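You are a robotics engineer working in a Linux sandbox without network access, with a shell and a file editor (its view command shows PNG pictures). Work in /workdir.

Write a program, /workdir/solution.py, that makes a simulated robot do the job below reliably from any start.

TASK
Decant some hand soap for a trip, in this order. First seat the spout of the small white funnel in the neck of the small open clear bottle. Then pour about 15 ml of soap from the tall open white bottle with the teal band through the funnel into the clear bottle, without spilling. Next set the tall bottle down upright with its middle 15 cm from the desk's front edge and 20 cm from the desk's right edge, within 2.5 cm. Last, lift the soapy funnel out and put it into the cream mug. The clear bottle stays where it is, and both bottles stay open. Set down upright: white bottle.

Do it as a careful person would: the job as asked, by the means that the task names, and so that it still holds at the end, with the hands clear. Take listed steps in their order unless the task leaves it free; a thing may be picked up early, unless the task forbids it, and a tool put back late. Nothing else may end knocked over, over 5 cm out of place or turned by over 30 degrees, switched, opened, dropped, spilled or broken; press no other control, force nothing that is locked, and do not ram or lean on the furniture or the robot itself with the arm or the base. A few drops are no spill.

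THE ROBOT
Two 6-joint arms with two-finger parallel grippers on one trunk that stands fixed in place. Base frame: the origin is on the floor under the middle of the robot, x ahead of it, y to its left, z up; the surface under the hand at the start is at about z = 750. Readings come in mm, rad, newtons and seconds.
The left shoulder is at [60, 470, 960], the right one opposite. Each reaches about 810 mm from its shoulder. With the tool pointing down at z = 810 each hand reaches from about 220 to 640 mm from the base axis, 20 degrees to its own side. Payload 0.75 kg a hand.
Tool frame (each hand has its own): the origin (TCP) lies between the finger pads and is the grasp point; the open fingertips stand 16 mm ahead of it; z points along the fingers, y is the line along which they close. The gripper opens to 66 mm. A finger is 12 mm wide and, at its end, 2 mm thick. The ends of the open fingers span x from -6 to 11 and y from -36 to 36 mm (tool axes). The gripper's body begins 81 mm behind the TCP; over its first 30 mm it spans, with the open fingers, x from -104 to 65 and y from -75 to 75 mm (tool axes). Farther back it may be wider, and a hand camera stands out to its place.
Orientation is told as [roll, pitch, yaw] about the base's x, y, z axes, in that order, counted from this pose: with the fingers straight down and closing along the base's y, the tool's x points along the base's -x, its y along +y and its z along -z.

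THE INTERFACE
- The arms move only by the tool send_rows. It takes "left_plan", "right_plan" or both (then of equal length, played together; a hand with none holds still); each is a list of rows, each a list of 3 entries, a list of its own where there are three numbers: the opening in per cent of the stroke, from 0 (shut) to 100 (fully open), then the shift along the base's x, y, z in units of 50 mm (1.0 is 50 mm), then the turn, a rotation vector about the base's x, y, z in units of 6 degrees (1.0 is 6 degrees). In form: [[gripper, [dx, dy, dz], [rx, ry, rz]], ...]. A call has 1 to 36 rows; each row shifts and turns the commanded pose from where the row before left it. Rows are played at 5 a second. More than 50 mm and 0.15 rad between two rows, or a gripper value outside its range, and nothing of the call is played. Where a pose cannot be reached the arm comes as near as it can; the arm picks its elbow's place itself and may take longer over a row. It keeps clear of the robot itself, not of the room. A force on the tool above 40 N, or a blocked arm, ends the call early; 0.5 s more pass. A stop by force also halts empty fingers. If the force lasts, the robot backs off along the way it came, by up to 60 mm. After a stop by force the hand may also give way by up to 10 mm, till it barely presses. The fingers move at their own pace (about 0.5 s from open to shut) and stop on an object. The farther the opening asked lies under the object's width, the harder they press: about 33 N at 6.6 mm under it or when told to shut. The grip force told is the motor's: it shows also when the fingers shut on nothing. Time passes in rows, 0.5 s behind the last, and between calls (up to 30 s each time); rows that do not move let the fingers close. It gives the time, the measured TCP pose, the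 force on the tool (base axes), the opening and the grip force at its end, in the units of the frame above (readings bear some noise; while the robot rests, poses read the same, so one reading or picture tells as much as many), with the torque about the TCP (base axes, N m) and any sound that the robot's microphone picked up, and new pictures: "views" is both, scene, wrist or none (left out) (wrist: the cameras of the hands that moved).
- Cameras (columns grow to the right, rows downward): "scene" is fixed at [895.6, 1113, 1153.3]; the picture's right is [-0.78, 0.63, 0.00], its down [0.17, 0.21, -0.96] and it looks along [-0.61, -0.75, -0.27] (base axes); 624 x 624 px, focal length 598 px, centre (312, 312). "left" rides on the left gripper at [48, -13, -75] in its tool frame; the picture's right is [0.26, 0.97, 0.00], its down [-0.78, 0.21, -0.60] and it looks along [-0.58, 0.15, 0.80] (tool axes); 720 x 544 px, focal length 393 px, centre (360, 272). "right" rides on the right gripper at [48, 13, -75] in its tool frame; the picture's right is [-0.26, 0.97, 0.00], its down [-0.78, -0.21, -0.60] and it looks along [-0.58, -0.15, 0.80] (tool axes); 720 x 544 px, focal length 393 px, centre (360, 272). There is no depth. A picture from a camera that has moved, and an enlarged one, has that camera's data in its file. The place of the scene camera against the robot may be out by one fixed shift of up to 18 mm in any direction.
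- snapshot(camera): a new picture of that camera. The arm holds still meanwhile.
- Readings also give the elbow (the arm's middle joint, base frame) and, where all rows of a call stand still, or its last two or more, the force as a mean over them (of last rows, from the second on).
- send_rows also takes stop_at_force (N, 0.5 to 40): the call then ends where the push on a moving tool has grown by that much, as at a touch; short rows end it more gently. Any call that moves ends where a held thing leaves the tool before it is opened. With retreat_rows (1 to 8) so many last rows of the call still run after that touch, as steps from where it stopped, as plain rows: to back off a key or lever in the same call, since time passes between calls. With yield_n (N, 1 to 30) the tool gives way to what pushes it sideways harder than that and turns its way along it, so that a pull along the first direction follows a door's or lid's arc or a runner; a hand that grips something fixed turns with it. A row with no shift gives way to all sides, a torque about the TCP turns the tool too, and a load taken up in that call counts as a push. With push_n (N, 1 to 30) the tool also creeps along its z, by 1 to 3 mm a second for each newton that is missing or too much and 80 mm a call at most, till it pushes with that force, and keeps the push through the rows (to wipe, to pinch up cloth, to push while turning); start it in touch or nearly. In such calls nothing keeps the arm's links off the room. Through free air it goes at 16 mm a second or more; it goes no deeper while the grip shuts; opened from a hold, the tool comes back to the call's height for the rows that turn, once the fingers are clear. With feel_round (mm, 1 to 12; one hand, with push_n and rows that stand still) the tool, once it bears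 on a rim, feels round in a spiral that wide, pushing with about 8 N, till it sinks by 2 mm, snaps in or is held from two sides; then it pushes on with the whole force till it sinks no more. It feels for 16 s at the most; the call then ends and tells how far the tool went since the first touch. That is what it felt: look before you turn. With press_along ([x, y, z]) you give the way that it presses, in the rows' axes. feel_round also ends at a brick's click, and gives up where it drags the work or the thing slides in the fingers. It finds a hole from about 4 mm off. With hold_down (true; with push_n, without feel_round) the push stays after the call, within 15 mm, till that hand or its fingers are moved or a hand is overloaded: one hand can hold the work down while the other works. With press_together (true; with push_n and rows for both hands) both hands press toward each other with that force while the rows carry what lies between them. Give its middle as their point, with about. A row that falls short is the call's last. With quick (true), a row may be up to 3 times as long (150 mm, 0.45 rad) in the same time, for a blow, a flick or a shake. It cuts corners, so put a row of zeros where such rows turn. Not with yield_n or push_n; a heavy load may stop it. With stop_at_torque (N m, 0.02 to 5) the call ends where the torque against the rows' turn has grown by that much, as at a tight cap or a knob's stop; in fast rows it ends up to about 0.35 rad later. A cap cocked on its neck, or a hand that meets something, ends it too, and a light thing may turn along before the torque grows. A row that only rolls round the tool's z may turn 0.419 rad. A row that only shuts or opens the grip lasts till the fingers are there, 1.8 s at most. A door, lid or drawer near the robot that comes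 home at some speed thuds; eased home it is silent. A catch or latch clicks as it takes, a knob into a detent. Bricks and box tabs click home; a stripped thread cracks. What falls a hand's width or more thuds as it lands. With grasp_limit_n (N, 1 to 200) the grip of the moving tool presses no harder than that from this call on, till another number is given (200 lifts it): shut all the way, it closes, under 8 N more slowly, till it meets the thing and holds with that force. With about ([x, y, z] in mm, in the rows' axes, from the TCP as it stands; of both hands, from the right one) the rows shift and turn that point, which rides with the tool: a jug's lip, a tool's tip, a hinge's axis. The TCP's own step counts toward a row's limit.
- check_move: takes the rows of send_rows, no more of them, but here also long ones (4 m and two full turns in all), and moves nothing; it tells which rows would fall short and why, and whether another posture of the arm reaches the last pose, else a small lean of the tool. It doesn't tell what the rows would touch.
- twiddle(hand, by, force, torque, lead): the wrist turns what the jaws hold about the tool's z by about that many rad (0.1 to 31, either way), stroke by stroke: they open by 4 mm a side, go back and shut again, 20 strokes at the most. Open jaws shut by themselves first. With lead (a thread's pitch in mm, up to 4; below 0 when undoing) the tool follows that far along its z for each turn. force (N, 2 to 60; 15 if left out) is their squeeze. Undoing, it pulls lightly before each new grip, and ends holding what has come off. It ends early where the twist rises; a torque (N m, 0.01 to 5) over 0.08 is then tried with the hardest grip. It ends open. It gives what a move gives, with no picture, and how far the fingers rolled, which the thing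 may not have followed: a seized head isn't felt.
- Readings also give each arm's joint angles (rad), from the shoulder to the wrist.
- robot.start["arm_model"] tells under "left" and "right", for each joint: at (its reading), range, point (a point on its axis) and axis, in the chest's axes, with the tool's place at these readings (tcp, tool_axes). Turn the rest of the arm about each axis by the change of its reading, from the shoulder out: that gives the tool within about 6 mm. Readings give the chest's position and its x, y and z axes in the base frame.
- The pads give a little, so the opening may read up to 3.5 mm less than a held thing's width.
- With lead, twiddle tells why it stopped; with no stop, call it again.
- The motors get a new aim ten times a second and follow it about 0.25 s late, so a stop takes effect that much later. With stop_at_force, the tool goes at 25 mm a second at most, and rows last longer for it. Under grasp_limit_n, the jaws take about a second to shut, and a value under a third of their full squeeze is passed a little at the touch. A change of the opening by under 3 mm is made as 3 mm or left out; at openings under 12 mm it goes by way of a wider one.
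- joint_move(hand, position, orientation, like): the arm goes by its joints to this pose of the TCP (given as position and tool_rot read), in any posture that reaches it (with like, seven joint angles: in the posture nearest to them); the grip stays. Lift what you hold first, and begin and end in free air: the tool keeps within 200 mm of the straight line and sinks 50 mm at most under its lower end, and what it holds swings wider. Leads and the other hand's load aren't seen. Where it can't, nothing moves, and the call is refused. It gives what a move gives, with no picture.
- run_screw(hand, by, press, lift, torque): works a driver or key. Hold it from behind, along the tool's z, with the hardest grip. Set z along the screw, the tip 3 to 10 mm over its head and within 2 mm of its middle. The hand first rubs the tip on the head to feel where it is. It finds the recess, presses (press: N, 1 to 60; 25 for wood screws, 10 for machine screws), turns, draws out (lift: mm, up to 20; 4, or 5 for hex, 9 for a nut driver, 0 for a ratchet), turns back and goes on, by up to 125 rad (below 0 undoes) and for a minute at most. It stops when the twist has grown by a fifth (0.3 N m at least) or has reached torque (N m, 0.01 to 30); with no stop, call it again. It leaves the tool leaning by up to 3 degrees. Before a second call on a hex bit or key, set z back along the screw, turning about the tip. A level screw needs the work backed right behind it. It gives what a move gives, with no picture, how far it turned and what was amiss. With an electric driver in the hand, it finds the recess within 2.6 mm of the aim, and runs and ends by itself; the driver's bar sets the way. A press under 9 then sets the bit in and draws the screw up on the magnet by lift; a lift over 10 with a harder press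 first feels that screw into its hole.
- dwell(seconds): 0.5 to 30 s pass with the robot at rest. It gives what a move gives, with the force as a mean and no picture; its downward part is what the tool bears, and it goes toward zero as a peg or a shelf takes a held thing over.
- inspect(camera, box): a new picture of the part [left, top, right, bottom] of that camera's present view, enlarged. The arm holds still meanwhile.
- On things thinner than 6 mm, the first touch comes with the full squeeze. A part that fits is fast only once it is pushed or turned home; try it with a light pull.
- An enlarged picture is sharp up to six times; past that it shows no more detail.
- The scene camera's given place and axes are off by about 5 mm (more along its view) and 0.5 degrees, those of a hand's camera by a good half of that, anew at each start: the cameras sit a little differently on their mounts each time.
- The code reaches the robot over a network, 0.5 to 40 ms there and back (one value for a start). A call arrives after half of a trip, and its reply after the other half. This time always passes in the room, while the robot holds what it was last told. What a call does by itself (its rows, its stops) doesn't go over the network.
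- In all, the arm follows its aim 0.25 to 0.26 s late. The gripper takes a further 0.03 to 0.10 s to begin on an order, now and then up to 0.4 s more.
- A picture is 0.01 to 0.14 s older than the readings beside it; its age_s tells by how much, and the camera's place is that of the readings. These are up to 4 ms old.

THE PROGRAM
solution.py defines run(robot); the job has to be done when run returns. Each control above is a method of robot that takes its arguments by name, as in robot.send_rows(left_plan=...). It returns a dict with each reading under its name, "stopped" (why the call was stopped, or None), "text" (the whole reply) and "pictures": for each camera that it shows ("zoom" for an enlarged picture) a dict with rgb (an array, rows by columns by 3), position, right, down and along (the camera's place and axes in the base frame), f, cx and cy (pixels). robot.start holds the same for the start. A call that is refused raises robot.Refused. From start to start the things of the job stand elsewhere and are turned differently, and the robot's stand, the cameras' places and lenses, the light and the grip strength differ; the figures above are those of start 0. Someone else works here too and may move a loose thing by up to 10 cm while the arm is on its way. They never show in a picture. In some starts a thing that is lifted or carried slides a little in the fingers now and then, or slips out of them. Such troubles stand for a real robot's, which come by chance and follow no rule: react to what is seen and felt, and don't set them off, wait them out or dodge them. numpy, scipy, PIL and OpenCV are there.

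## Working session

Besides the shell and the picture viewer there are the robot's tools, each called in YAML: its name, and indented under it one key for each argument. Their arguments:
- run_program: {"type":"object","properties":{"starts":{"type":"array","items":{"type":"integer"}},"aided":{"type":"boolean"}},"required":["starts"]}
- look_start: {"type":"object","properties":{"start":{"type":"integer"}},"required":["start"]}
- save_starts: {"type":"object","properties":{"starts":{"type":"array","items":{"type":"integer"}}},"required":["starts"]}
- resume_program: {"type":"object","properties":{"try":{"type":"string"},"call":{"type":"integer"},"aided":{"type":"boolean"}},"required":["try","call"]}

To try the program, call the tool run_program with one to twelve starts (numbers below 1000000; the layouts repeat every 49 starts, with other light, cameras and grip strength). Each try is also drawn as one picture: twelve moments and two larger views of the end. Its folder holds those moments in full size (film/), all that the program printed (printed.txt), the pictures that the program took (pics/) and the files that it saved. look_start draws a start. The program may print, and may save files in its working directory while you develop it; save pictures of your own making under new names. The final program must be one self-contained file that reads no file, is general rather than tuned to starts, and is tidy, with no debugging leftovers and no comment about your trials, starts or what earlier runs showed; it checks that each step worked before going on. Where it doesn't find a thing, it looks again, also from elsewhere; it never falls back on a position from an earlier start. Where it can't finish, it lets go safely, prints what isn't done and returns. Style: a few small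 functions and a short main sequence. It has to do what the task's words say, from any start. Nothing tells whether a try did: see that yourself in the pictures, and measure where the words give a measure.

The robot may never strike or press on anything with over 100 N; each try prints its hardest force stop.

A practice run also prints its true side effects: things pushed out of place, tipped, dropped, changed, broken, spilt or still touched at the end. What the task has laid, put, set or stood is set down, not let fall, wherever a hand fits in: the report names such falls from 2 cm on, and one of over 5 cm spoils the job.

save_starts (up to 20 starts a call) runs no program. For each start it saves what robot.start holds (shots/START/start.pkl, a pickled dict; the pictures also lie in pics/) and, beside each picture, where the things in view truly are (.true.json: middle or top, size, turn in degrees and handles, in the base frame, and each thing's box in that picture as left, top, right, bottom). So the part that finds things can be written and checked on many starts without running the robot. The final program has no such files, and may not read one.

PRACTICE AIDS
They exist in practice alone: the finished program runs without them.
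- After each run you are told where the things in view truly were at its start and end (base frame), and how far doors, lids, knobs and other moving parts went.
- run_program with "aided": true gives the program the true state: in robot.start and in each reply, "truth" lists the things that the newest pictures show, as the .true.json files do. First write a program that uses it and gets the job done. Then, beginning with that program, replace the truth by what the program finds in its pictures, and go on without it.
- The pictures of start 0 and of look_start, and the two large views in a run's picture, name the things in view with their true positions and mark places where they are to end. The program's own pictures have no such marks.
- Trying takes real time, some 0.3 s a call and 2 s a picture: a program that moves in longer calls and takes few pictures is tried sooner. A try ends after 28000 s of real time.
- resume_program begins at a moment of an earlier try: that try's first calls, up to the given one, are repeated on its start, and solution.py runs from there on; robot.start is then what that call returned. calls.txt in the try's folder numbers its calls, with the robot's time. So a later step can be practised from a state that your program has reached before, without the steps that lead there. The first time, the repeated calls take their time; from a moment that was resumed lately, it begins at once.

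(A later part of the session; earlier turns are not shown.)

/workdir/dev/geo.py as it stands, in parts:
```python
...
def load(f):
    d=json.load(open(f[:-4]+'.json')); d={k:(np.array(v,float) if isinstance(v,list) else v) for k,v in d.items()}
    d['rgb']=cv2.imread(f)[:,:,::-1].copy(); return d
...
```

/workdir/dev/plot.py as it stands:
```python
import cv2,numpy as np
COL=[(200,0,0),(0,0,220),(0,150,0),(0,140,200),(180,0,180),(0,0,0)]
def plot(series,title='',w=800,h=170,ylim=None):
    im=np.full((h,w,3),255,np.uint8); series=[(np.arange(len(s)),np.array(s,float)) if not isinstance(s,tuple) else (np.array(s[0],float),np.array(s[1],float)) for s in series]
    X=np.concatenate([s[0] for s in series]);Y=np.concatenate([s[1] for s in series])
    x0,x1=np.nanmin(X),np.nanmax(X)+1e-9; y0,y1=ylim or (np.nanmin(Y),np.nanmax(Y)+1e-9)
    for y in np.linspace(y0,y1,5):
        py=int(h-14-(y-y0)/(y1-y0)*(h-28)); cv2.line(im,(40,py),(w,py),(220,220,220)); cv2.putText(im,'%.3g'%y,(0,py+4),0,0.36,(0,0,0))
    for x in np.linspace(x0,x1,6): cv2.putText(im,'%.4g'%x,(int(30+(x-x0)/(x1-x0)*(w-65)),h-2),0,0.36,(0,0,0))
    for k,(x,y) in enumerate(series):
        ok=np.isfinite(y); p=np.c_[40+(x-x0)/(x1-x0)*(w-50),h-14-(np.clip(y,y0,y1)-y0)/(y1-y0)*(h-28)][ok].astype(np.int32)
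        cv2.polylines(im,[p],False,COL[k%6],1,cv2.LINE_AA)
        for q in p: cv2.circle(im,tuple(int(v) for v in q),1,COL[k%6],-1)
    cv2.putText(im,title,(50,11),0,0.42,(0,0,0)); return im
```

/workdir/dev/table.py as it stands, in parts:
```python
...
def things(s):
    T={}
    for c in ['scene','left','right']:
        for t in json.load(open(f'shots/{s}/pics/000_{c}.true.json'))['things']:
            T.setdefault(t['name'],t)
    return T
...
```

```bash
cd /workdir; cat dev/vision.py; cat dev/t5.py; cat dev/t7.py; cat dev/t10.py
```

```text
import numpy as np, cv2
from collections import namedtuple
UP = np.array([0.0, 0.0, 1.0])
from scipy.ndimage import gaussian_filter1d, maximum_filter1d, uniform_filter1d
Fit = namedtuple('Fit', 'foot axis score')
Shape = namedtuple('Shape', 'profile rims')
FUNNEL = Shape([(5, 0), (5, 24), (25.5, 53), (25.5, 58)], [(25.5, 58), (24.5, 58)])
TALL = Shape([(33, 0), (35, 3), (35, 132), (13.5, 163), (13.5, 180)], [(13.5, 180), (12.5, 180)])
CLEAR = Shape([(13, 0), (14.3, 2), (14.3, 57), (9, 67), (9, 78)], [(9, 78), (8, 78)])
MUG = Shape([(36, 0), (39, 4), (39, 95)], [(39, 95), (35, 95)])


def unit(v):
    return v / np.linalg.norm(v, axis=-1, keepdims=True)


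class View:
    def __init__(self, pic, eye, axes):
        self.rgb, self.eye, self.axes = pic['rgb'], eye, axes
        self.f, self.centre = pic['f'], np.array([pic['cx'], pic['cy']]) - 0.5
        self.light = cv2.GaussianBlur(self.rgb.astype(np.float32), (0, 0), 0.7)
        self.free = np.ones(self.rgb.shape[:2], np.float32)

    def project(self, points):
        c = (points - self.eye) @ self.axes
        return self.centre + self.f * c[..., :2] / np.maximum(c[..., 2:], 1.0)

    def rays(self, pixels):
        d = (np.asarray(pixels, float) - self.centre) / self.f
        return unit(np.concatenate([d, np.ones_like(d[..., :1])], -1) @ self.axes.T)

    def on_level(self, pixels, z):
        d = self.rays(pixels)
        return self.eye + d * ((z - self.eye[2]) / d[..., 2:])


def sample(image, pixels):
    flat = pixels.reshape(-1, pixels.shape[-2], 2).astype(np.float32)
    out = cv2.remap(image, flat[..., 0], flat[..., 1], cv2.INTER_LINEAR)
    return out.reshape(pixels.shape[:-1] + image.shape[2:])


def inside(shape, points):
    r, z = np.array(shape.profile, float).T
    return np.hypot(points[..., 0], points[..., 1]) < np.interp(points[..., 2], z, r, left=0, right=0) - 0.15


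def frame(axis):
    x = unit(np.cross([0.0, 1.0, 0.01], axis))
    return np.column_stack([x, np.cross(axis, x), axis])


def outline(shape, eye, step):
    """Points and tangents of the visible edges of an upright shape at the origin, seen from eye."""
    def circle(r, z):
        a = np.linspace(0, 2 * np.pi, max(16, int(2 * np.pi * r / step)), endpoint=False)
        return np.c_[r * np.cos(a), r * np.sin(a), np.full_like(a, z)], np.c_[-np.sin(a), np.cos(a), 0 * a]
    parts = [circle(r, z) for r, z in shape.profile[:-1]]
    for (r0, z0), (r1, z1) in zip(shape.profile, shape.profile[1:]):
        c = (r0 + (r0 - r1) / (z1 - z0) * (z0 - eye[2])) / max(np.hypot(*eye[:2]), 1e-6)
        for a in np.arctan2(eye[1], eye[0]) + np.array([-1, 1]) * np.arccos(c) if abs(c) < 1 else []:
            p0, p1 = np.array([r0 * np.cos(a), r0 * np.sin(a), z0]), np.array([r1 * np.cos(a), r1 * np.sin(a), z1])
            n = int(np.linalg.norm(p1 - p0) / step) + 1
            parts.append((p0 + np.outer((np.arange(n) + 0.5) / n, p1 - p0), np.tile(unit(p1 - p0), (n, 1))))
    points, tangents = (np.vstack(x) for x in zip(*parts))
    reach = np.geomspace(0.6, 200, 30)
    line = points[:, None] + unit(eye - points)[:, None] * np.r_[-reach, reach][:, None]
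    keep = ~inside(shape, line).any(1)
    parts = [(points[keep], tangents[keep])] + [circle(r, z) for r, z in shape.rims]
    return tuple(np.vstack(x) for x in zip(*parts))


def edge_scan(view, shape, foot, axis, reach):
    """Edge strength along the normals of an outline (half-pixel steps), and how it moves with the pose."""
    M = frame(axis)
    scale = view.f / np.linalg.norm(view.eye - foot - axis * shape.profile[-1][1] / 2)
    local, tangents = outline(shape, (view.eye - foot) @ M, max(shape.profile[-1][1] / 60, 3 / scale))
    points = foot + local @ M.T
    pixels = view.project(points)
    along = unit(view.project(points + 0.1 * tangents @ M.T) - pixels + 1e-9)
    normal = along[:, ::-1] * [1, -1]
    shift = np.stack([np.sum((view.project(points + e) - pixels) * normal, 1) * 10 for e in 0.1 * M.T], 1)
    tilt = shift[:, :2] * (local[:, 2:] - shape.profile[-1][1]) - shift[:, 2:] * local[:, :2]
    half = int(reach * scale) + 8
    scan = pixels[:, None] + normal[:, None] * np.arange(-half, half + 0.1, 0.5)[:, None]
    light = np.mean([sample(view.light, scan + along[:, None] * s) for s in (-2, -1, 0, 1, 2)], 0)
    slope = np.sqrt(np.mean(np.gradient(light, 0.5, axis=1) ** 2, -1))
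    seen = sample(view.free, scan) > 0.99
    edge = slope ** 2 / (slope ** 2 + 2.0 ** 2) * (slope / (maximum_filter1d(slope, 7, axis=1) + 1e-6)) ** 2
    edge = np.where(seen, edge - 0.7 * uniform_filter1d(edge, 25, axis=1), 0.1)
    return edge.astype(np.float32), slope * seen, 2 * np.c_[shift @ M.T, tilt], pixels


def lookup(table, offsets):
    n, width = table.shape
    columns = np.clip(np.rint(offsets + width // 2), 0, width - 1).astype(np.int32)
    return table[np.arange(n), columns]


def fit(views, shape, foot, spread, axis=UP, lean=0.0):
    """Pose of a shape near a guess: a shrinking random search over the edges, then least squares."""
    rng, height = np.random.default_rng(0), shape.profile[-1][1]
    sigma = np.r_[np.broadcast_to(spread, 3), lean, lean] + 1e-6
    foot, total = np.array(foot, float), np.zeros(5)
    for share in (1.0, 0.3, 0, 0):
        scans = [edge_scan(v, shape, foot, axis, 2.5 * share * sigma[:3].max()) for v in views]
        best = np.zeros(5)
        if share:
            J = np.vstack([s[2] for s in scans])
            size = share * np.sqrt(np.mean((J * sigma) ** 2) * 5)
            tries = rng.normal(size=(2500, 5)) * sigma * share
            for blur in np.geomspace(max(size / 5, 1.5), 1.0, 6):
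                tries = tries.astype(np.float32)
                score = sum(lookup(gaussian_filter1d(e, blur, axis=1), tries @ j.T.astype(np.float32)).sum(1) for e, _, j, _ in scans)
                score = score - 0.5 * np.sum(((tries + total) / sigma) ** 2, 1)
                elite = tries[np.argsort(-score)[:30]]
                cover = np.linalg.inv(J.T @ J / len(J) / blur ** 2 + np.diag(16 / (share * sigma) ** 2))
                tries = np.vstack([elite, np.repeat(elite, 25, 0) + rng.normal(size=(750, 5)) @ np.linalg.cholesky(cover).T])
            best = elite[0].astype(float)
        else:
            J, miss, weight = [], [], []
            for edge, slope, j, _ in scans:
                mid = edge.shape[1] // 2
                k = mid - 3 + np.argmax(slope[:, mid - 3:mid + 4], 1)
                a, b, c = (slope[np.arange(len(k)), k + d] for d in (-1, 0, 1))
                miss.append(k - mid + np.clip((c - a) / (2 * (2 * b - a - c) + 1e-6), -0.5, 0.5))
                weight.append(((b >= a) & (b >= c) & (a > 0) & (c > 0)) * b ** 2 / (b ** 2 + 4))
                J.append(j)
            J, miss, weight = np.vstack(J), np.concatenate(miss), np.concatenate(weight)
            for _ in range(3):
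                w = weight / (1 + ((miss - J @ best) / 1.5) ** 2) / 4
                best = np.linalg.solve(J.T * w @ J + np.diag(sigma ** -2), J.T * w @ miss - total / sigma ** 2)
        total += best
        top = foot + height * axis + best[:3]
        axis = unit(axis + frame(axis)[:, :2] @ best[3:])
        foot = top - height * axis
    seen = np.concatenate([s[1][:, s[1].shape[1] // 2] > 0 for s in scans])
    edges = np.concatenate([s[0][:, s[0].shape[1] // 2 - 1:s[0].shape[1] // 2 + 2].max(1) for s in scans])
    return Fit(foot, axis, float(edges[seen].sum() / max(seen.sum(), 0.5 * len(seen))))
import sys,glob; sys.path.insert(0,'dev')
from geo import *; from kin import *
from scipy.optimize import least_squares
from scipy.sparse import lil_matrix
np.set_printoptions(precision=1,suppress=True,linewidth=200)
files=sorted(glob.glob('runs/005_start1/pics/*_right.png'))[:15]
P=[load(f) for f in files]
sift=cv2.SIFT_create(3000,contrastThreshold=0.02)
def feats(p):
    g=cv2.cvtColor(p['rgb'],cv2.COLOR_RGB2GRAY); g=cv2.normalize(cv2.GaussianBlur(g,(0,0),0.7),None,0,255,cv2.NORM_MINMAX)
    k,d=sift.detectAndCompute(g,None); return np.array([q.pt for q in k])+0.25,d
F=[feats(p) for p in P]; print([len(f[0]) for f in F])
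def rays(p,uv): 
    d=np.c_[(uv-[p['cx'],p['cy']])/p['f'],np.ones(len(uv))]; d/=np.linalg.norm(d,axis=1)[:,None]; return d
M=[]
for i in range(len(P)):
  for j in range(i):
    m=cv2.BFMatcher().knnMatch(F[i][1],F[j][1],k=2); m=[a for a,b in m if a.distance<0.7*b.distance]
    a=F[i][0][[x.queryIdx for x in m]];b=F[j][0][[x.trainIdx for x in m]]
    if len(a)<20: continue
    ok=np.linalg.norm(a-b,axis=1)>4; a=a[ok];b=b[ok]
    K=np.array([[393.2,0,360],[0,393.2,272],[0,0,1]])
    E,inl=cv2.findEssentialMat(a,b,K,cv2.RANSAC,0.999,1.0); inl=inl.ravel()>0
    if inl.sum()>20: M.append((i,j,rays(P[i],a[inl]),rays(P[j],b[inl])))
print(len(M),sum(len(m[2]) for m in M))
C=[Rot.from_matrix(np.array([p['right'],p['down'],p['along']]).T).as_matrix() for p in P]; T=[p['position'] for p in P]
def epi(Cs,Ts):
    o=[]
    for i,j,a,b in M:
        A=a@Cs[i].T;B=b@Cs[j].T;t=Ts[i]-Ts[j];t=t/np.linalg.norm(t)
        na=np.cross(t,A);nb=np.cross(t,B)
        o.append(393*np.sum(na*B,1)/np.sqrt(np.sum(na**2,1)+np.sum(nb**2,1)))
    return np.concatenate(o)
st=pickle.load(open('shots/1/start.pkl','rb')); K=Kin(st,'right')
p0=P[0]; _,R0,_,_=K.fk(np.array(st['right_joint angles'])[J6]); HC=R0.T@C[0]; ht=R0.T@(T[0]-np.array(st['right_position'])); print('hand-eye',ht)
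log=[l for l in pickle.load(open('runs/005_start1/log.pkl','rb')) if l['hand']=='right']
Q=[]
for c,t in zip(C,T):
    R=c@HC.T; p=t-R@ht; l=min(log,key=lambda l:np.linalg.norm(l['p']-p)); Q.append(K.ik(p,R,l['q'][J6]))
def model(x,use):
    x=x*use; Cs=[];Ts=[]
    for q in Q:
        p,R,J,_=K.fk(q+x[:6]); p=p+R@x[9:12]; R=R@rv(x[6:9]); Cs.append(R@HC); Ts.append(p+R@ht)
    return Cs,Ts
sig=np.r_[[0.03]*6,[0.04]*3,[5]*3]
for name,use in (('none',[0]*12),('tool',[0]*6+[1]*6),('joints',[1]*6+[0]*6),('both',[1]*12)):
    use=np.array(use)
    r=least_squares(lambda x:np.r_[epi(*model(x,use)),3*x/sig],np.zeros(12),loss='soft_l1',x_scale=sig)
    print(name,np.median(abs(r.fun[:-12])).round(3),np.degrees(r.x[:9]),r.x[9:])
Cs0,Ts0=model(r.x,use); n=len(P)
def free(x):
    x=x.reshape(n,6); return [rv(v[:3])@c for v,c in zip(x,Cs0)],[t+v[3:] for v,t in zip(x,Ts0)]
s6=np.tile([.01]*3+[3]*3,n)
r=least_squares(lambda x:np.r_[epi(*free(x)),x/s6],np.zeros(6*n),loss='soft_l1',x_scale=s6,max_nfev=15)
print('free',np.median(abs(r.fun[:-6*n])).round(3)); x=r.x.reshape(n,6)
for v,q in zip(x,Q): print(np.degrees(v[:3]).round(2),v[3:],np.degrees(q).round())
import sys; sys.path.insert(0,'/workdir/dev')
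from motion import *; from vision import *
import glob,json
def loadv(f):
    p=json.load(open(f[:-4]+'.json')); p['rgb']=cv2.imread(f)[...,::-1].copy()
    return View(p,np.array(p['position']),Rot.from_matrix(np.array([p['right'],p['down'],p['along']]).T).as_matrix())
def overlay(v,items,k=1):
    im=cv2.resize(v.rgb[...,::-1],None,fx=k,fy=k,interpolation=cv2.INTER_CUBIC).copy()
    for shape,f in items:
        M=frame(f.axis); pts,_=outline(shape,(v.eye-f.foot)@M,1.0)
        for x,y in (v.project(f.foot+pts@M.T)+0.5)*k-0.5: cv2.circle(im,(int(round(x)),int(round(y))),1 if k>2 else 0,(0,255,0),-1)
    return im
if __name__=='__main__':
    fs=sorted(glob.glob('runs/015_start1/pics/*left.png'))[-11:-2]
    ims=[]
    for f in fs:
        v=loadv(f)
        c=fit([v],CLEAR,[440,-28,751],[6,6,0.5],lean=0.02)
        tool_R=v.axes@Rot.from_matrix(np.array([[0.26,0.97,0],[-0.78,0.21,-0.6],[-0.58,0.15,0.8]]).T).as_matrix().T
        tcp=v.eye-tool_R@np.array([48,-13,-75.])
        fu=fit([v],FUNNEL,tcp+tool_R[:,2]*6-[0,0,55],3,lean=0.04)
        print(f[-12:],c.foot,c.axis,round(c.score,2),'|',fu.foot-tcp,fu.axis,round(fu.score,2),'| d',fu.foot-c.foot-78*c.axis)
        ims.append(overlay(v,[(CLEAR,c),(FUNNEL,fu)],3)[0:420,900:1400])
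    from mont import mont
    mont(ims,'dev/m.png',3,1,[f[-12:] for f in fs])
from t7 import *
CLEAR = Shape([(12.5, 1), (13.8, 3), (13.8, 57), (8.3, 67), (8.3, 78)], [(8.8, 78), (8.1, 78)])
ref=loadv(sorted(glob.glob('runs/018_start1/pics/*zoom.png'))[8])
c=fit([ref],CLEAR,[441,-27,751],[6,6,4],lean=0.03)
def tint(v):
    l=np.log(v.light+12); return l[...,1]-(l[...,0]+l[...,2])/2
def level(v,ref,c,R=10.3):
    side=unit(np.cross(c.axis,c.foot-ref.eye)); back=np.cross(side,c.axis)
    z=np.arange(0,60,.25); a=np.radians(np.r_[-60:-14:5,15:61:5]); 
    pts=c.foot+z[:,None,None]*c.axis+R*(np.sin(a)[:,None]*side+np.cos(a)[:,None]*back)
    d=np.median(sample(tint(v)-tint(ref),ref.project(pts)),1)
    return z,d
fs=sorted(glob.glob('runs/018_start1/pics/*zoom.png'))[9:]+sorted(glob.glob('runs/019_start1/pics/*zoom.png'))[:6]+sorted(glob.glob('runs/020_start1/pics/*zoom.png'))
from plot import plot
S=[level(loadv(f),ref,c) for f in fs]
cv2.imwrite('dev/m.png',np.vstack([plot(S[:6],'018 x3, 019 x3',1000,250),plot(S[6:],'019 x3, 020 x3',1000,250)]))
for z,d in S[-3:]:
    g=-np.gradient(gaussian_filter1d(d,2)); g[z<20]=0; print(z[np.argmax(g)])
```

```bash
cd /workdir; cat dev/e6.py; cat dev/e11.py; cat dev/table.py; cat dev/geo.py; cat dev/mont.py; ls shots/3 shots/3/pics; cat shots/3/pics/*left.true.json | head -80
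```

```text
CLEAR = Shape([(12.5, 1), (13.8, 3), (13.8, 57), (8.3, 67), (8.3, 78)], [(8.8, 78), (8.1, 78)])
def mk(p): return View(p,p['position'],Rot.from_matrix(np.array([p['right'],p['down'],p['along']]).T).as_matrix())
def tr(r,n):
    t=thing(r,n); return None if t is None else (t['centre'],t.get('tilt'),{k:v for k,v in t.items() if k not in ('name','centre','size','yaw','tilt','foot_top_z','box')})
def run(robot):
    L=Arm(robot,'left'); R=Arm(robot,'right')
    C=np.array([437,-39,750.]); B=np.array([356,-108,750.])
    for yaw,elev,d in ((90,60,300),(105,40,260)):
        R.move(*look_at(R,C+[0,0,60],d,yaw,elev),tol=3)
    T=L.R.copy(); cl=np.array([441,-27,751.]); cr=np.array([438,-35,745.])
    for h in (6,4,3,3,-4,-12,-20,-27):
        vl=mk(robot.snapshot(camera='left')['pictures']['left'])
        r=robot.inspect(camera='right',box=[220,160,500,440]); vr=mk(r['pictures']['zoom'])
        z=thing(r,'small funnel')['centre'][2]-857
        A,b=[],[]
        for v,c0,g in ((vl,cl,L.p+[4.2,-1.3,-59]),(vr,cr,cr+[1,-3,80+z])):
            c=fit([v],CLEAR,c0,[3,3,2],lean=0.02); f=fit([v],FUNNEL,g,3,lean=0.03)
            m=c.foot+78*c.axis; side=unit(np.cross(c.axis,m-v.eye))
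            A.append(side[:2]); b.append((f.foot-m)@side)
        d=np.linalg.solve(A,b); print(h,'z',z,'lat',np.array(b),'d',d,round(c.score,2),round(f.score,2),tr(r,'travel spray bottle')[:2])
        if z-h>16 or np.abs(d).max()>6: return
        L.move(L.p+np.r_[-d if h>-10 else 0*d,h-z],T,speed=3)
    r=robot.snapshot(camera='left');print(tr(r,'small funnel'))
    L.set_grip(56); L.set_grip(66); r=robot.snapshot(camera='left');print(tr(r,'small funnel'),tr(r,'travel spray bottle'))
    L.move(L.p-T[:,2]*80,T,speed=15)
    robot.inspect(camera='right',box=[220,160,500,440])
    R.move(*look_at(R,C+[0,0,60],330,90,60)); R.move(np.array([300,-260,1080.]),tool(30,10))
    L.move(*look_at(L,C+[0,0,80],220,-65,30),tol=2); r=robot.snapshot(camera='left');print(tr(r,'small funnel'),tr(r,'travel spray bottle'))
    T=tool(20,80,180); fw=np.array([np.cos(.35),np.sin(.35),0])
    neck=B+[0,0,170]
    R.swing(neck-fw*50+[0,0,90],T,[1.1,.3,2.3,.9,-1,2.8]); R.show('swing')
    R.move(neck-fw*45+[0,0,10],T,tol=2); R.show('pre')
    R.move(neck-T[:,2]*8,T,tol=1,speed=10); R.show('at')
    R.set_grip(0); R.show('shut'); r=robot.snapshot(camera='right'); print(tr(r,'soap refill bottle'))
    if not 22<R.opening<32: return
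    lf=np.array([-fw[1],fw[0],0]); lip0=B+[0,0,180]+lf*13; off=R.R.T@(lip0-R.p)
    R.move(R.p+[0,0,20],T,speed=5)
    def pose(lip,a):
        M=turn(-fw*np.radians(a))@T; return lip-M@off,M
    R.move(*pose(C-lf*45+[0,0,205],0),speed=15)
    R.follow([pose(C-lf*(45-40*s)+[0,0,205-50*s],55*s) for s in np.linspace(0,1,25)])
    R.move(*pose(C-lf*5+[0,0,150],55),tol=1.5); r=robot.snapshot(camera='right'); print(tr(r,'soap refill bottle'))
    robot.snapshot(camera='left')
    print('off',off)
import pickle
np.set_printoptions(precision=2,suppress=True,linewidth=200)
def run(robot):
    L=Arm(robot,'left'); print(L.q, robot.start['left_joint angles'], L.links(L.q)[2][:3,3]-L.pose[:3,3])
    L.move(pose([470,60,990],tool(-45,25)),within=2)
    for d in (690,710,725,735,742):
        g=pose(L.shoulder*[1,1,0]+heading(-45)*d+UP*960,tool(-45,52))
        g=raised(g,-15)
        try:
            q=L.joints(g,1); print(d,q,L.ease(q))
            if L.ease(q)<-.14: continue
            L.move(g,within=1)
            for dz,dr in ((-3,1),(-6,-1),(-9,1),(0,0)):
                h=pose(heading(-45)*dr+UP*dz)@g; L.move(h,step=3); r=robot.dwell(seconds=.5); print('   ',L.pose[:3,3]-h[:3,3],r['left_ft_force'])
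        except Trouble as e: print(e)
import json,pickle,glob,os
import numpy as np
def things(s):
    T={}
    for c in ['scene','left','right']:
        for t in json.load(open(f'shots/{s}/pics/000_{c}.true.json'))['things']:
            T.setdefault(t['name'],t)
    return T
if __name__=='__main__':
  names=set()
  for s in sorted(int(x) for x in os.listdir('shots')):
    T=things(s); d=pickle.load(open(f'shots/{s}/start.pkl','rb'))
    names|=set(T)
    o=f'{s:3d} '
    for n in ['small funnel','travel spray bottle','soap refill bottle','mug']:
        t=T.get(n)
        o+= (f"{n[:4]} {[int(v) for v in t['centre']]} {[int(v) for v in t['size']]} y{int(t['yaw'])} t{t['tilt']}| " if t else 'none| ')
    t=T.get('desk front'); o+=str((t['top'],t['yaw'])) if t else ''
    print(o)
  print(names)
  for s in sorted(int(x) for x in os.listdir('shots')):
    T=things(s); d=pickle.load(open(f'shots/{s}/start.pkl','rb'))
    print(s,d['left_position'],d['right_position'],d['chest position'],d['pictures']['scene']['position'],d['pictures']['scene']['f'],d['pictures']['left']['f'],d['pictures']['right']['f'],T.get('refill cap',{}).get('centre'),T.get('sprayer top',{}).get('centre'))
import json,cv2,numpy as np
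def load(f):
    d=json.load(open(f[:-4]+'.json')); d={k:(np.array(v,float) if isinstance(v,list) else v) for k,v in d.items()}
    d['rgb']=cv2.imread(f)[:,:,::-1].copy(); return d
def proj(p,X):
    X=np.asarray(X,float)-p['position']; z=X@p['along']
    return np.stack([p['cx']+p['f']*(X@p['right'])/z,p['cy']+p['f']*(X@p['down'])/z],-1)
def ray(p,u,v):
    d=p['along']+(u-p['cx'])/p['f']*p['right']+(v-p['cy'])/p['f']*p['down']; return d/np.linalg.norm(d)
def circ(c,r,n=90):
    a=np.linspace(0,2*np.pi,n); return np.stack([c[0]+r*np.cos(a),c[1]+r*np.sin(a),np.full(n,c[2])],1)
def draw(img,pts,col=(0,255,0),s=1):
    for q in pts*s:
        cv2.circle(img,(int(round(q[0]*16)),int(round(q[1]*16))),10,col,-1,cv2.LINE_AA,4)
import sys,cv2,numpy as np
def mont(files,out,cols=3,scale=1.0,labels=None):
    ims=[cv2.imread(f) if isinstance(f,str) else f for f in files]
    h=max(i.shape[0] for i in ims); w=max(i.shape[1] for i in ims)
    rows=(len(ims)+cols-1)//cols
    M=np.zeros((rows*h,cols*w,3),np.uint8)
    for k,i in enumerate(ims):
        i=i.copy()
        lab=labels[k] if labels else (files[k][-28:] if isinstance(files[k],str) else str(k))
        cv2.putText(i,lab,(4,18),cv2.FONT_HERSHEY_SIMPLEX,0.55,(0,255,255),1,cv2.LINE_AA)
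        M[(k//cols)*h:(k//cols)*h+i.shape[0],(k%cols)*w:(k%cols)*w+i.shape[1]]=i
    if scale!=1: M=cv2.resize(M,None,fx=scale,fy=scale,interpolation=cv2.INTER_AREA)
    cv2.imwrite(out,M)
if __name__=='__main__':
    mont(sys.argv[4:],sys.argv[1],int(sys.argv[2]),float(sys.argv[3]))
shots/3:
pics
start.pkl

shots/3/pics:
000_left.json
000_left.png
000_left.true.json
000_right.json
000_right.png
000_right.true.json
000_scene.json
000_scene.png
000_scene.true.json
{"time_s": 0.0, "things": [{"name": "small funnel", "centre": [432.0, 57.0, 779.0], "size": [52.0, 49.0, 58.0], "yaw": 1.0, "tilt": 0, "foot_top_z": [750.0, 808.0], "box": [212, 136, 267, 201]}, {"name": "travel spray bottle", "centre": [496.0, -21.0, 789.0], "size": [29.0, 29.0, 78.0], "yaw": 145.0, "tilt": 0, "foot_top_z": [750.0, 828.0]}, {"name": "soap refill bottle", "centre": [425.0, -87.0, 840.0], "size": [70.0, 70.0, 180.0], "yaw": 92.0, "tilt": 0, "foot_top_z": [750.0, 930.0], "box": [0, 43, 116, 147]}, {"name": "desk front", "top": [320.0, 280.0, 750.0], "size": [1160.0, 230.0], "yaw": -90.0}, {"name": "mug", "centre": [352.0, 178.0, 797.0], "size": [116.0, 78.0, 95.0], "yaw": -112.0, "tilt": 0, "foot_top_z": [750.0, 845.0], "handles": [[332.0, 129.0, 805.0]], "box": [346, 51, 500, 201]}, {"name": "clear sprayer hood", "centre": [620.0, 1.0, 836.0], "size": [20.0, 19.0, 24.0], "yaw": -90.0, "tilt": 1, "foot_top_z": [823.0, 848.0], "box": [135, 330, 162, 359]}, {"name": "sprayer button", "centre": [620.0, 1.0, 837.0], "handles": [[621.0, 1.0, 843.0]], "moves": "slides", "axis": [-0.01, -0.01, -1.0], "now": -0.0, "shut_open": [0.0, 4.0], "box": [141, 337, 158, 353]}, {"name": "sprayer top", "centre": [620.0, 1.0, 790.0], "size": [25.0, 24.0, 79.0], "yaw": -90.0, "tilt": 1, "foot_top_z": [750.0, 830.0], "box":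 [143, 287, 181, 343]}, {"name": "refill cap", "centre": [500.0, -230.0, 759.0], "size": [35.0, 34.0, 17.0], "yaw": -90.0, "tilt": 0, "foot_top_z": [750.0, 767.0]}, {"name": "crumpled tissue", "centre": [622.0, 319.0, 757.0], "corners": [[688.0, 299.0, 756.0], [653.0, 386.0, 755.0], [555.0, 332.0, 760.0], [608.0, 255.0, 758.0]], "top_z": 769.0, "own_corners": [[555.0, 332.0, 760.0], [608.0, 255.0, 758.0], [688.0, 299.0, 756.0], [653.0, 386.0, 755.0]], "lies_open": 0.74, "box": [392, 309, 475, 372]}]}
```

View /workdir/start0/pics/000_scene.png

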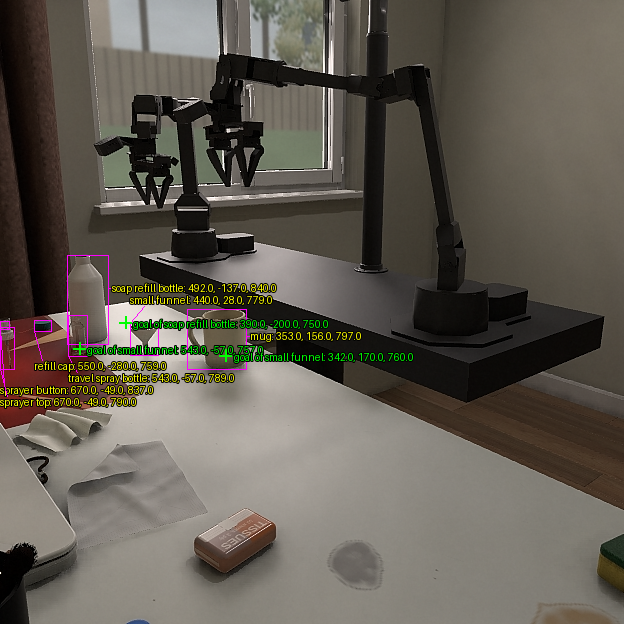

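View /workdir/start0/pics/000_left.png

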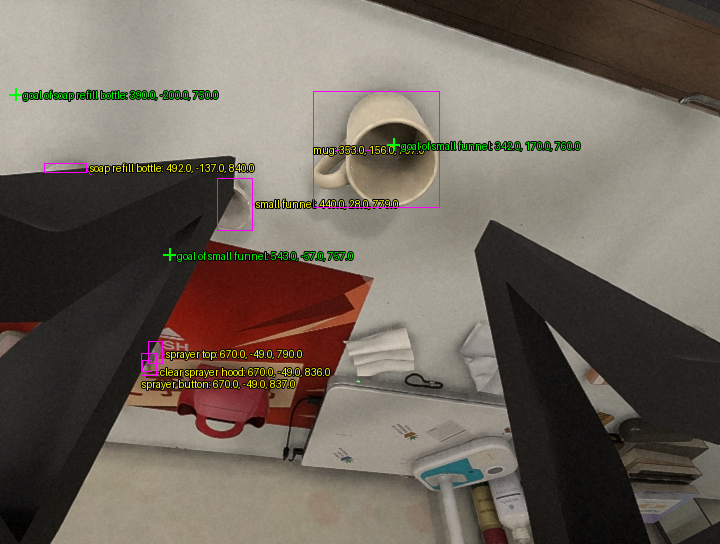

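View /workdir/start0/pics/000_right.png

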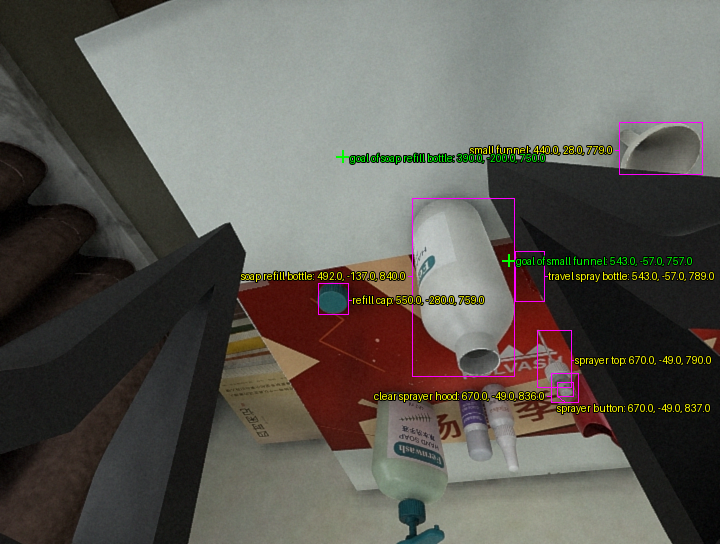

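```bash
cd /workdir; python3 - <<'E'
import sys; sys.path.insert(0,'dev')
from table import *
for s in range(49):
    T=things(s); d=pickle.load(open(f'shots/{s}/start.pkl','rb'))
    g=lambda n:[int(v) for v in T[n]['centre'][:2]] if n in T else None
    print(s,'f',g('small funnel'),'c',g('travel spray bottle'),'t',g('soap refill bottle'),'m',g('mug'),int(T['mug']['yaw']),'d',[int(v) for v in T['desk front']['top'][:2]] if 'desk front' in T else None,'L',[int(v) for v in d['left_position']],'R',[int(v) for v in d['right_position']])
d=pickle.load(open(f'shots/0/start.pkl','rb')); print(d['arm_model']['left']['range'])
E
```

```text
0 f [440, 28] c [543, -57] t [492, -137] m [353, 156] -54 d [370, 230] L [268, 110, 1090] R [315, -160, 1034]
1 f [372, 129] c [437, -39] t [356, -108] m [369, 252] -177 d [270, 280] L [323, 144, 1033] R [332, -121, 1034]
2 f [392, 174] c [446, 17] t [344, -110] m [305, 318] -91 d [270, 280] L [303, 183, 1107] R [348, -64, 1033]
3 f [432, 57] c [496, -21] t [425, -87] m [352, 178] -112 d [320, 280] L [329, 130, 1034] R [273, -96, 1087]
4 f [444, 113] c [501, -80] t [404, -135] m [307, 81] -93 d [320, 230] L [285, 55, 1093] R [306, -178, 1064]
5 f [352, 81] c [445, 4] t [372, -147] m [261, 267] -93 d [270, 230] L [275, 90, 1064] R [274, -96, 1098]
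6 f [430, 274] c [521, -22] t [422, -96] m [282, 260] 43 d [320, 280] L [297, 192, 1099] R [282, -66, 1080]
7 f [313, 71] c [506, 2] t [413, -82] m [301, 274] -8 d [320, 280] L [314, 164, 1091] R [279, -75, 1060]
8 f [425, 14] c [492, -100] t [389, -206] m [398, 211] 93 d [320, 180] L [287, 37, 1077] R [369, -195, 1034]
9 f [350, 124] c [545, 12] t [474, -104] m [320, 296] 171 d [370, 280] L [310, 171, 1111] R [343, -87, 1033]
10 f [412, 137] c [540, -6] t [437, -153] m [291, 226] -115 d [370, 230] L [263, 121, 1099] R [317, -155, 1068]
11 f [433, 242] c [497, 42] t [399, -89] m [272, 142] -66 d [320, 280] L [366, 202, 1034] R [280, -73, 1078]
12 f [441, 48] c [522, -127] t [433, -214] m [262, 233] -52 d [320, 180] L [287, 43, 1087] R [334, -251, 1114]
13 f [323, 43] c [496, 4] t [393, -140] m [280, 217] -38 d [320, 230] L [339, 102, 1032] R [271, -103, 1094]
14 f [280, 96] c [435, -9] t [338, -133] m [385, 261] 32 d [270, 230] L [316, 160, 1034] R [319, -152, 1034]
15 f [284, 8] c [437, -80] t [371, -204] m [332, 143] -167 d [270, 180] L [353, 33, 1032] R [296, -194, 1140]
16 f [438, 191] c [527, -73] t [422, -183] m [244, 100] 154 d [320, 180] L [330, 126, 1034] R [315, -159, 1065]
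17 f [438, 73] c [504, -105] t [400, -200] m [317, 287] -77 d [320, 180] L [330, 125, 1033] R [318, -154, 1055]
18 f [435, -8] c [547, -72] t [480, -220] m [291, 180] -174 d [370, 180] L [349, 58, 1033] R [388, -246, 1034]
19 f [380, 158] c [490, -70] t [398, -142] m [259, 121] -23 d [320, 230] L [281, 69, 1074] R [325, -140, 1035]
20 f [262, 74] c [447, -9] t [366, -166] m [314, 237] 78 d [270, 230] L [263, 121, 1095] R [271, -101, 1059]
21 f [476, 54] c [578, -137] t [474, -216] m [277, 203] -90 d [370, 180] L [283, 62, 1056] R [394, -278, 1035]
22 f [338, -36] c [497, -90] t [431, -206] m [274, 118] -50 d [320, 180] L [352, 34, 1031] R [386, -276, 1066]
23 f [424, 41] c [574, -93] t [485, -144] m [294, 125] -138 d [370, 230] L [274, 93, 1097] R [371, -193, 1034]
24 f [379, 20] c [498, -59] t [401, -210] m [412, 268] -161 d [320, 180] L [345, 82, 1032] R [262, -124, 1078]
25 f [434, -4] c [568, -5] t [472, -160] m [322, 143] -104 d [370, 230] L [343, 84, 1032] R [326, -135, 1034]
26 f [377, 76] c [490, 13] t [416, -120] m [313, 330] 134 d [320, 280] L [330, 128, 1034] R [273, -95, 1062]
27 f [335, -36] c [449, -113] t [377, -203] m [258, 208] 49 d [270, 180] L [347, 69, 1033] R [301, -186, 1084]
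28 f [440, 105] c [541, -33] t [442, -144] m [433, 332] 8 d [370, 230] L [273, 97, 1081] R [266, -113, 1082]
29 f [254, 88] c [437, -95] t [363, -198] m [322, 254] -36 d [270, 180] L [272, 98, 1079] R [305, -179, 1102]
30 f [444, 21] c [492, -61] t [407, -139] m [249, 153] 72 d [320, 230] L [335, 112, 1033] R [294, -197, 1110]
31 f [422, 51] c [491, -45] t [392, -144] m [291, 226] 171 d [320, 230] L [271, 101, 1072] R [269, -107, 1090]
32 f [470, 69] c [572, -88] t [475, -152] m [379, 230] 26 d [370, 230] L [338, 105, 1034] R [305, -180, 1107]
33 f [334, 50] c [491, -13] t [425, -144] m [368, 265] 18 d [320, 230] L [338, 104, 1033] R [325, -140, 1060]
34 f [274, 142] c [453, -12] t [378, -99] m [311, 249] -178 d [270, 280] L [311, 168, 1085] R [332, -122, 1034]
35 f [385, 45] c [523, -46] t [422, -100] m [326, 320] -103 d [320, 280] L [273, 98, 1063] R [319, -153, 1065]
36 f [347, 121] c [498, -18] t [422, -167] m [305, 351] 80 d None L [364, 206, 1034] R [315, -160, 1072]
37 f [443, 100] c [535, 41] t [439, -92] m [326, 324] -111 d [370, 280] L [308, 174, 1090] R [327, -133, 1056]
38 f [372, 3] c [452, -70] t [370, -148] m [274, 182] 39 d [270, 230] L [285, 54, 1083] R [381, -269, 1064]
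39 f [410, 102] c [505, 53] t [409, -81] m [360, 420] 16 d [320, 280] L [296, 194, 1138] R [279, -79, 1068]
40 f [276, 82] c [451, 23] t [364, -118] m [287, 195] 95 d [270, 280] L [313, 164, 1058] R [334, -115, 1033]
41 f [485, 178] c [562, 1] t [469, -150] m [424, 345] 73 d [370, 230] L [330, 128, 1055] R [280, -73, 1080]
42 f [370, 105] c [441, -82] t [376, -199] m [377, 203] -16 d [270, 180] L [345, 81, 1033] R [349, -230, 1062]
43 f [293, 1] c [498, -116] t [407, -191] m [428, 222] 179 d [320, 180] L [348, 66, 1033] R [309, -172, 1060]
44 f [424, 63] c [548, -73] t [465, -160] m [392, 274] 159 d [370, 230] L [278, 79, 1062] R [353, -223, 1076]
45 f [430, 316] c [497, -19] t [400, -116] m [267, 162] -24 d [320, 280] L [365, 202, 1034] R [274, -94, 1066]
46 f [427, 243] c [497, 1] t [426, -143] m [398, 116] -33 d [320, 230] L [310, 172, 1069] R [328, -130, 1033]
47 f [376, 163] c [505, 52] t [421, -100] m [380, 324] -179 d [320, 280] L [316, 160, 1074] R [342, -90, 1033]
48 f [336, 95] c [490, -46] t [395, -135] m [394, 244] 54 d [320, 230] L [334, 116, 1033] R [310, -170, 1090]
[[-3.05433, 3.05433], [-1.81514, 1.22173], [0.0, 0.0], [0.03491, 3.10669], [-3.05433, 3.05433], [-1.8326, 2.19911], [-3.05433, 3.05433]]
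```

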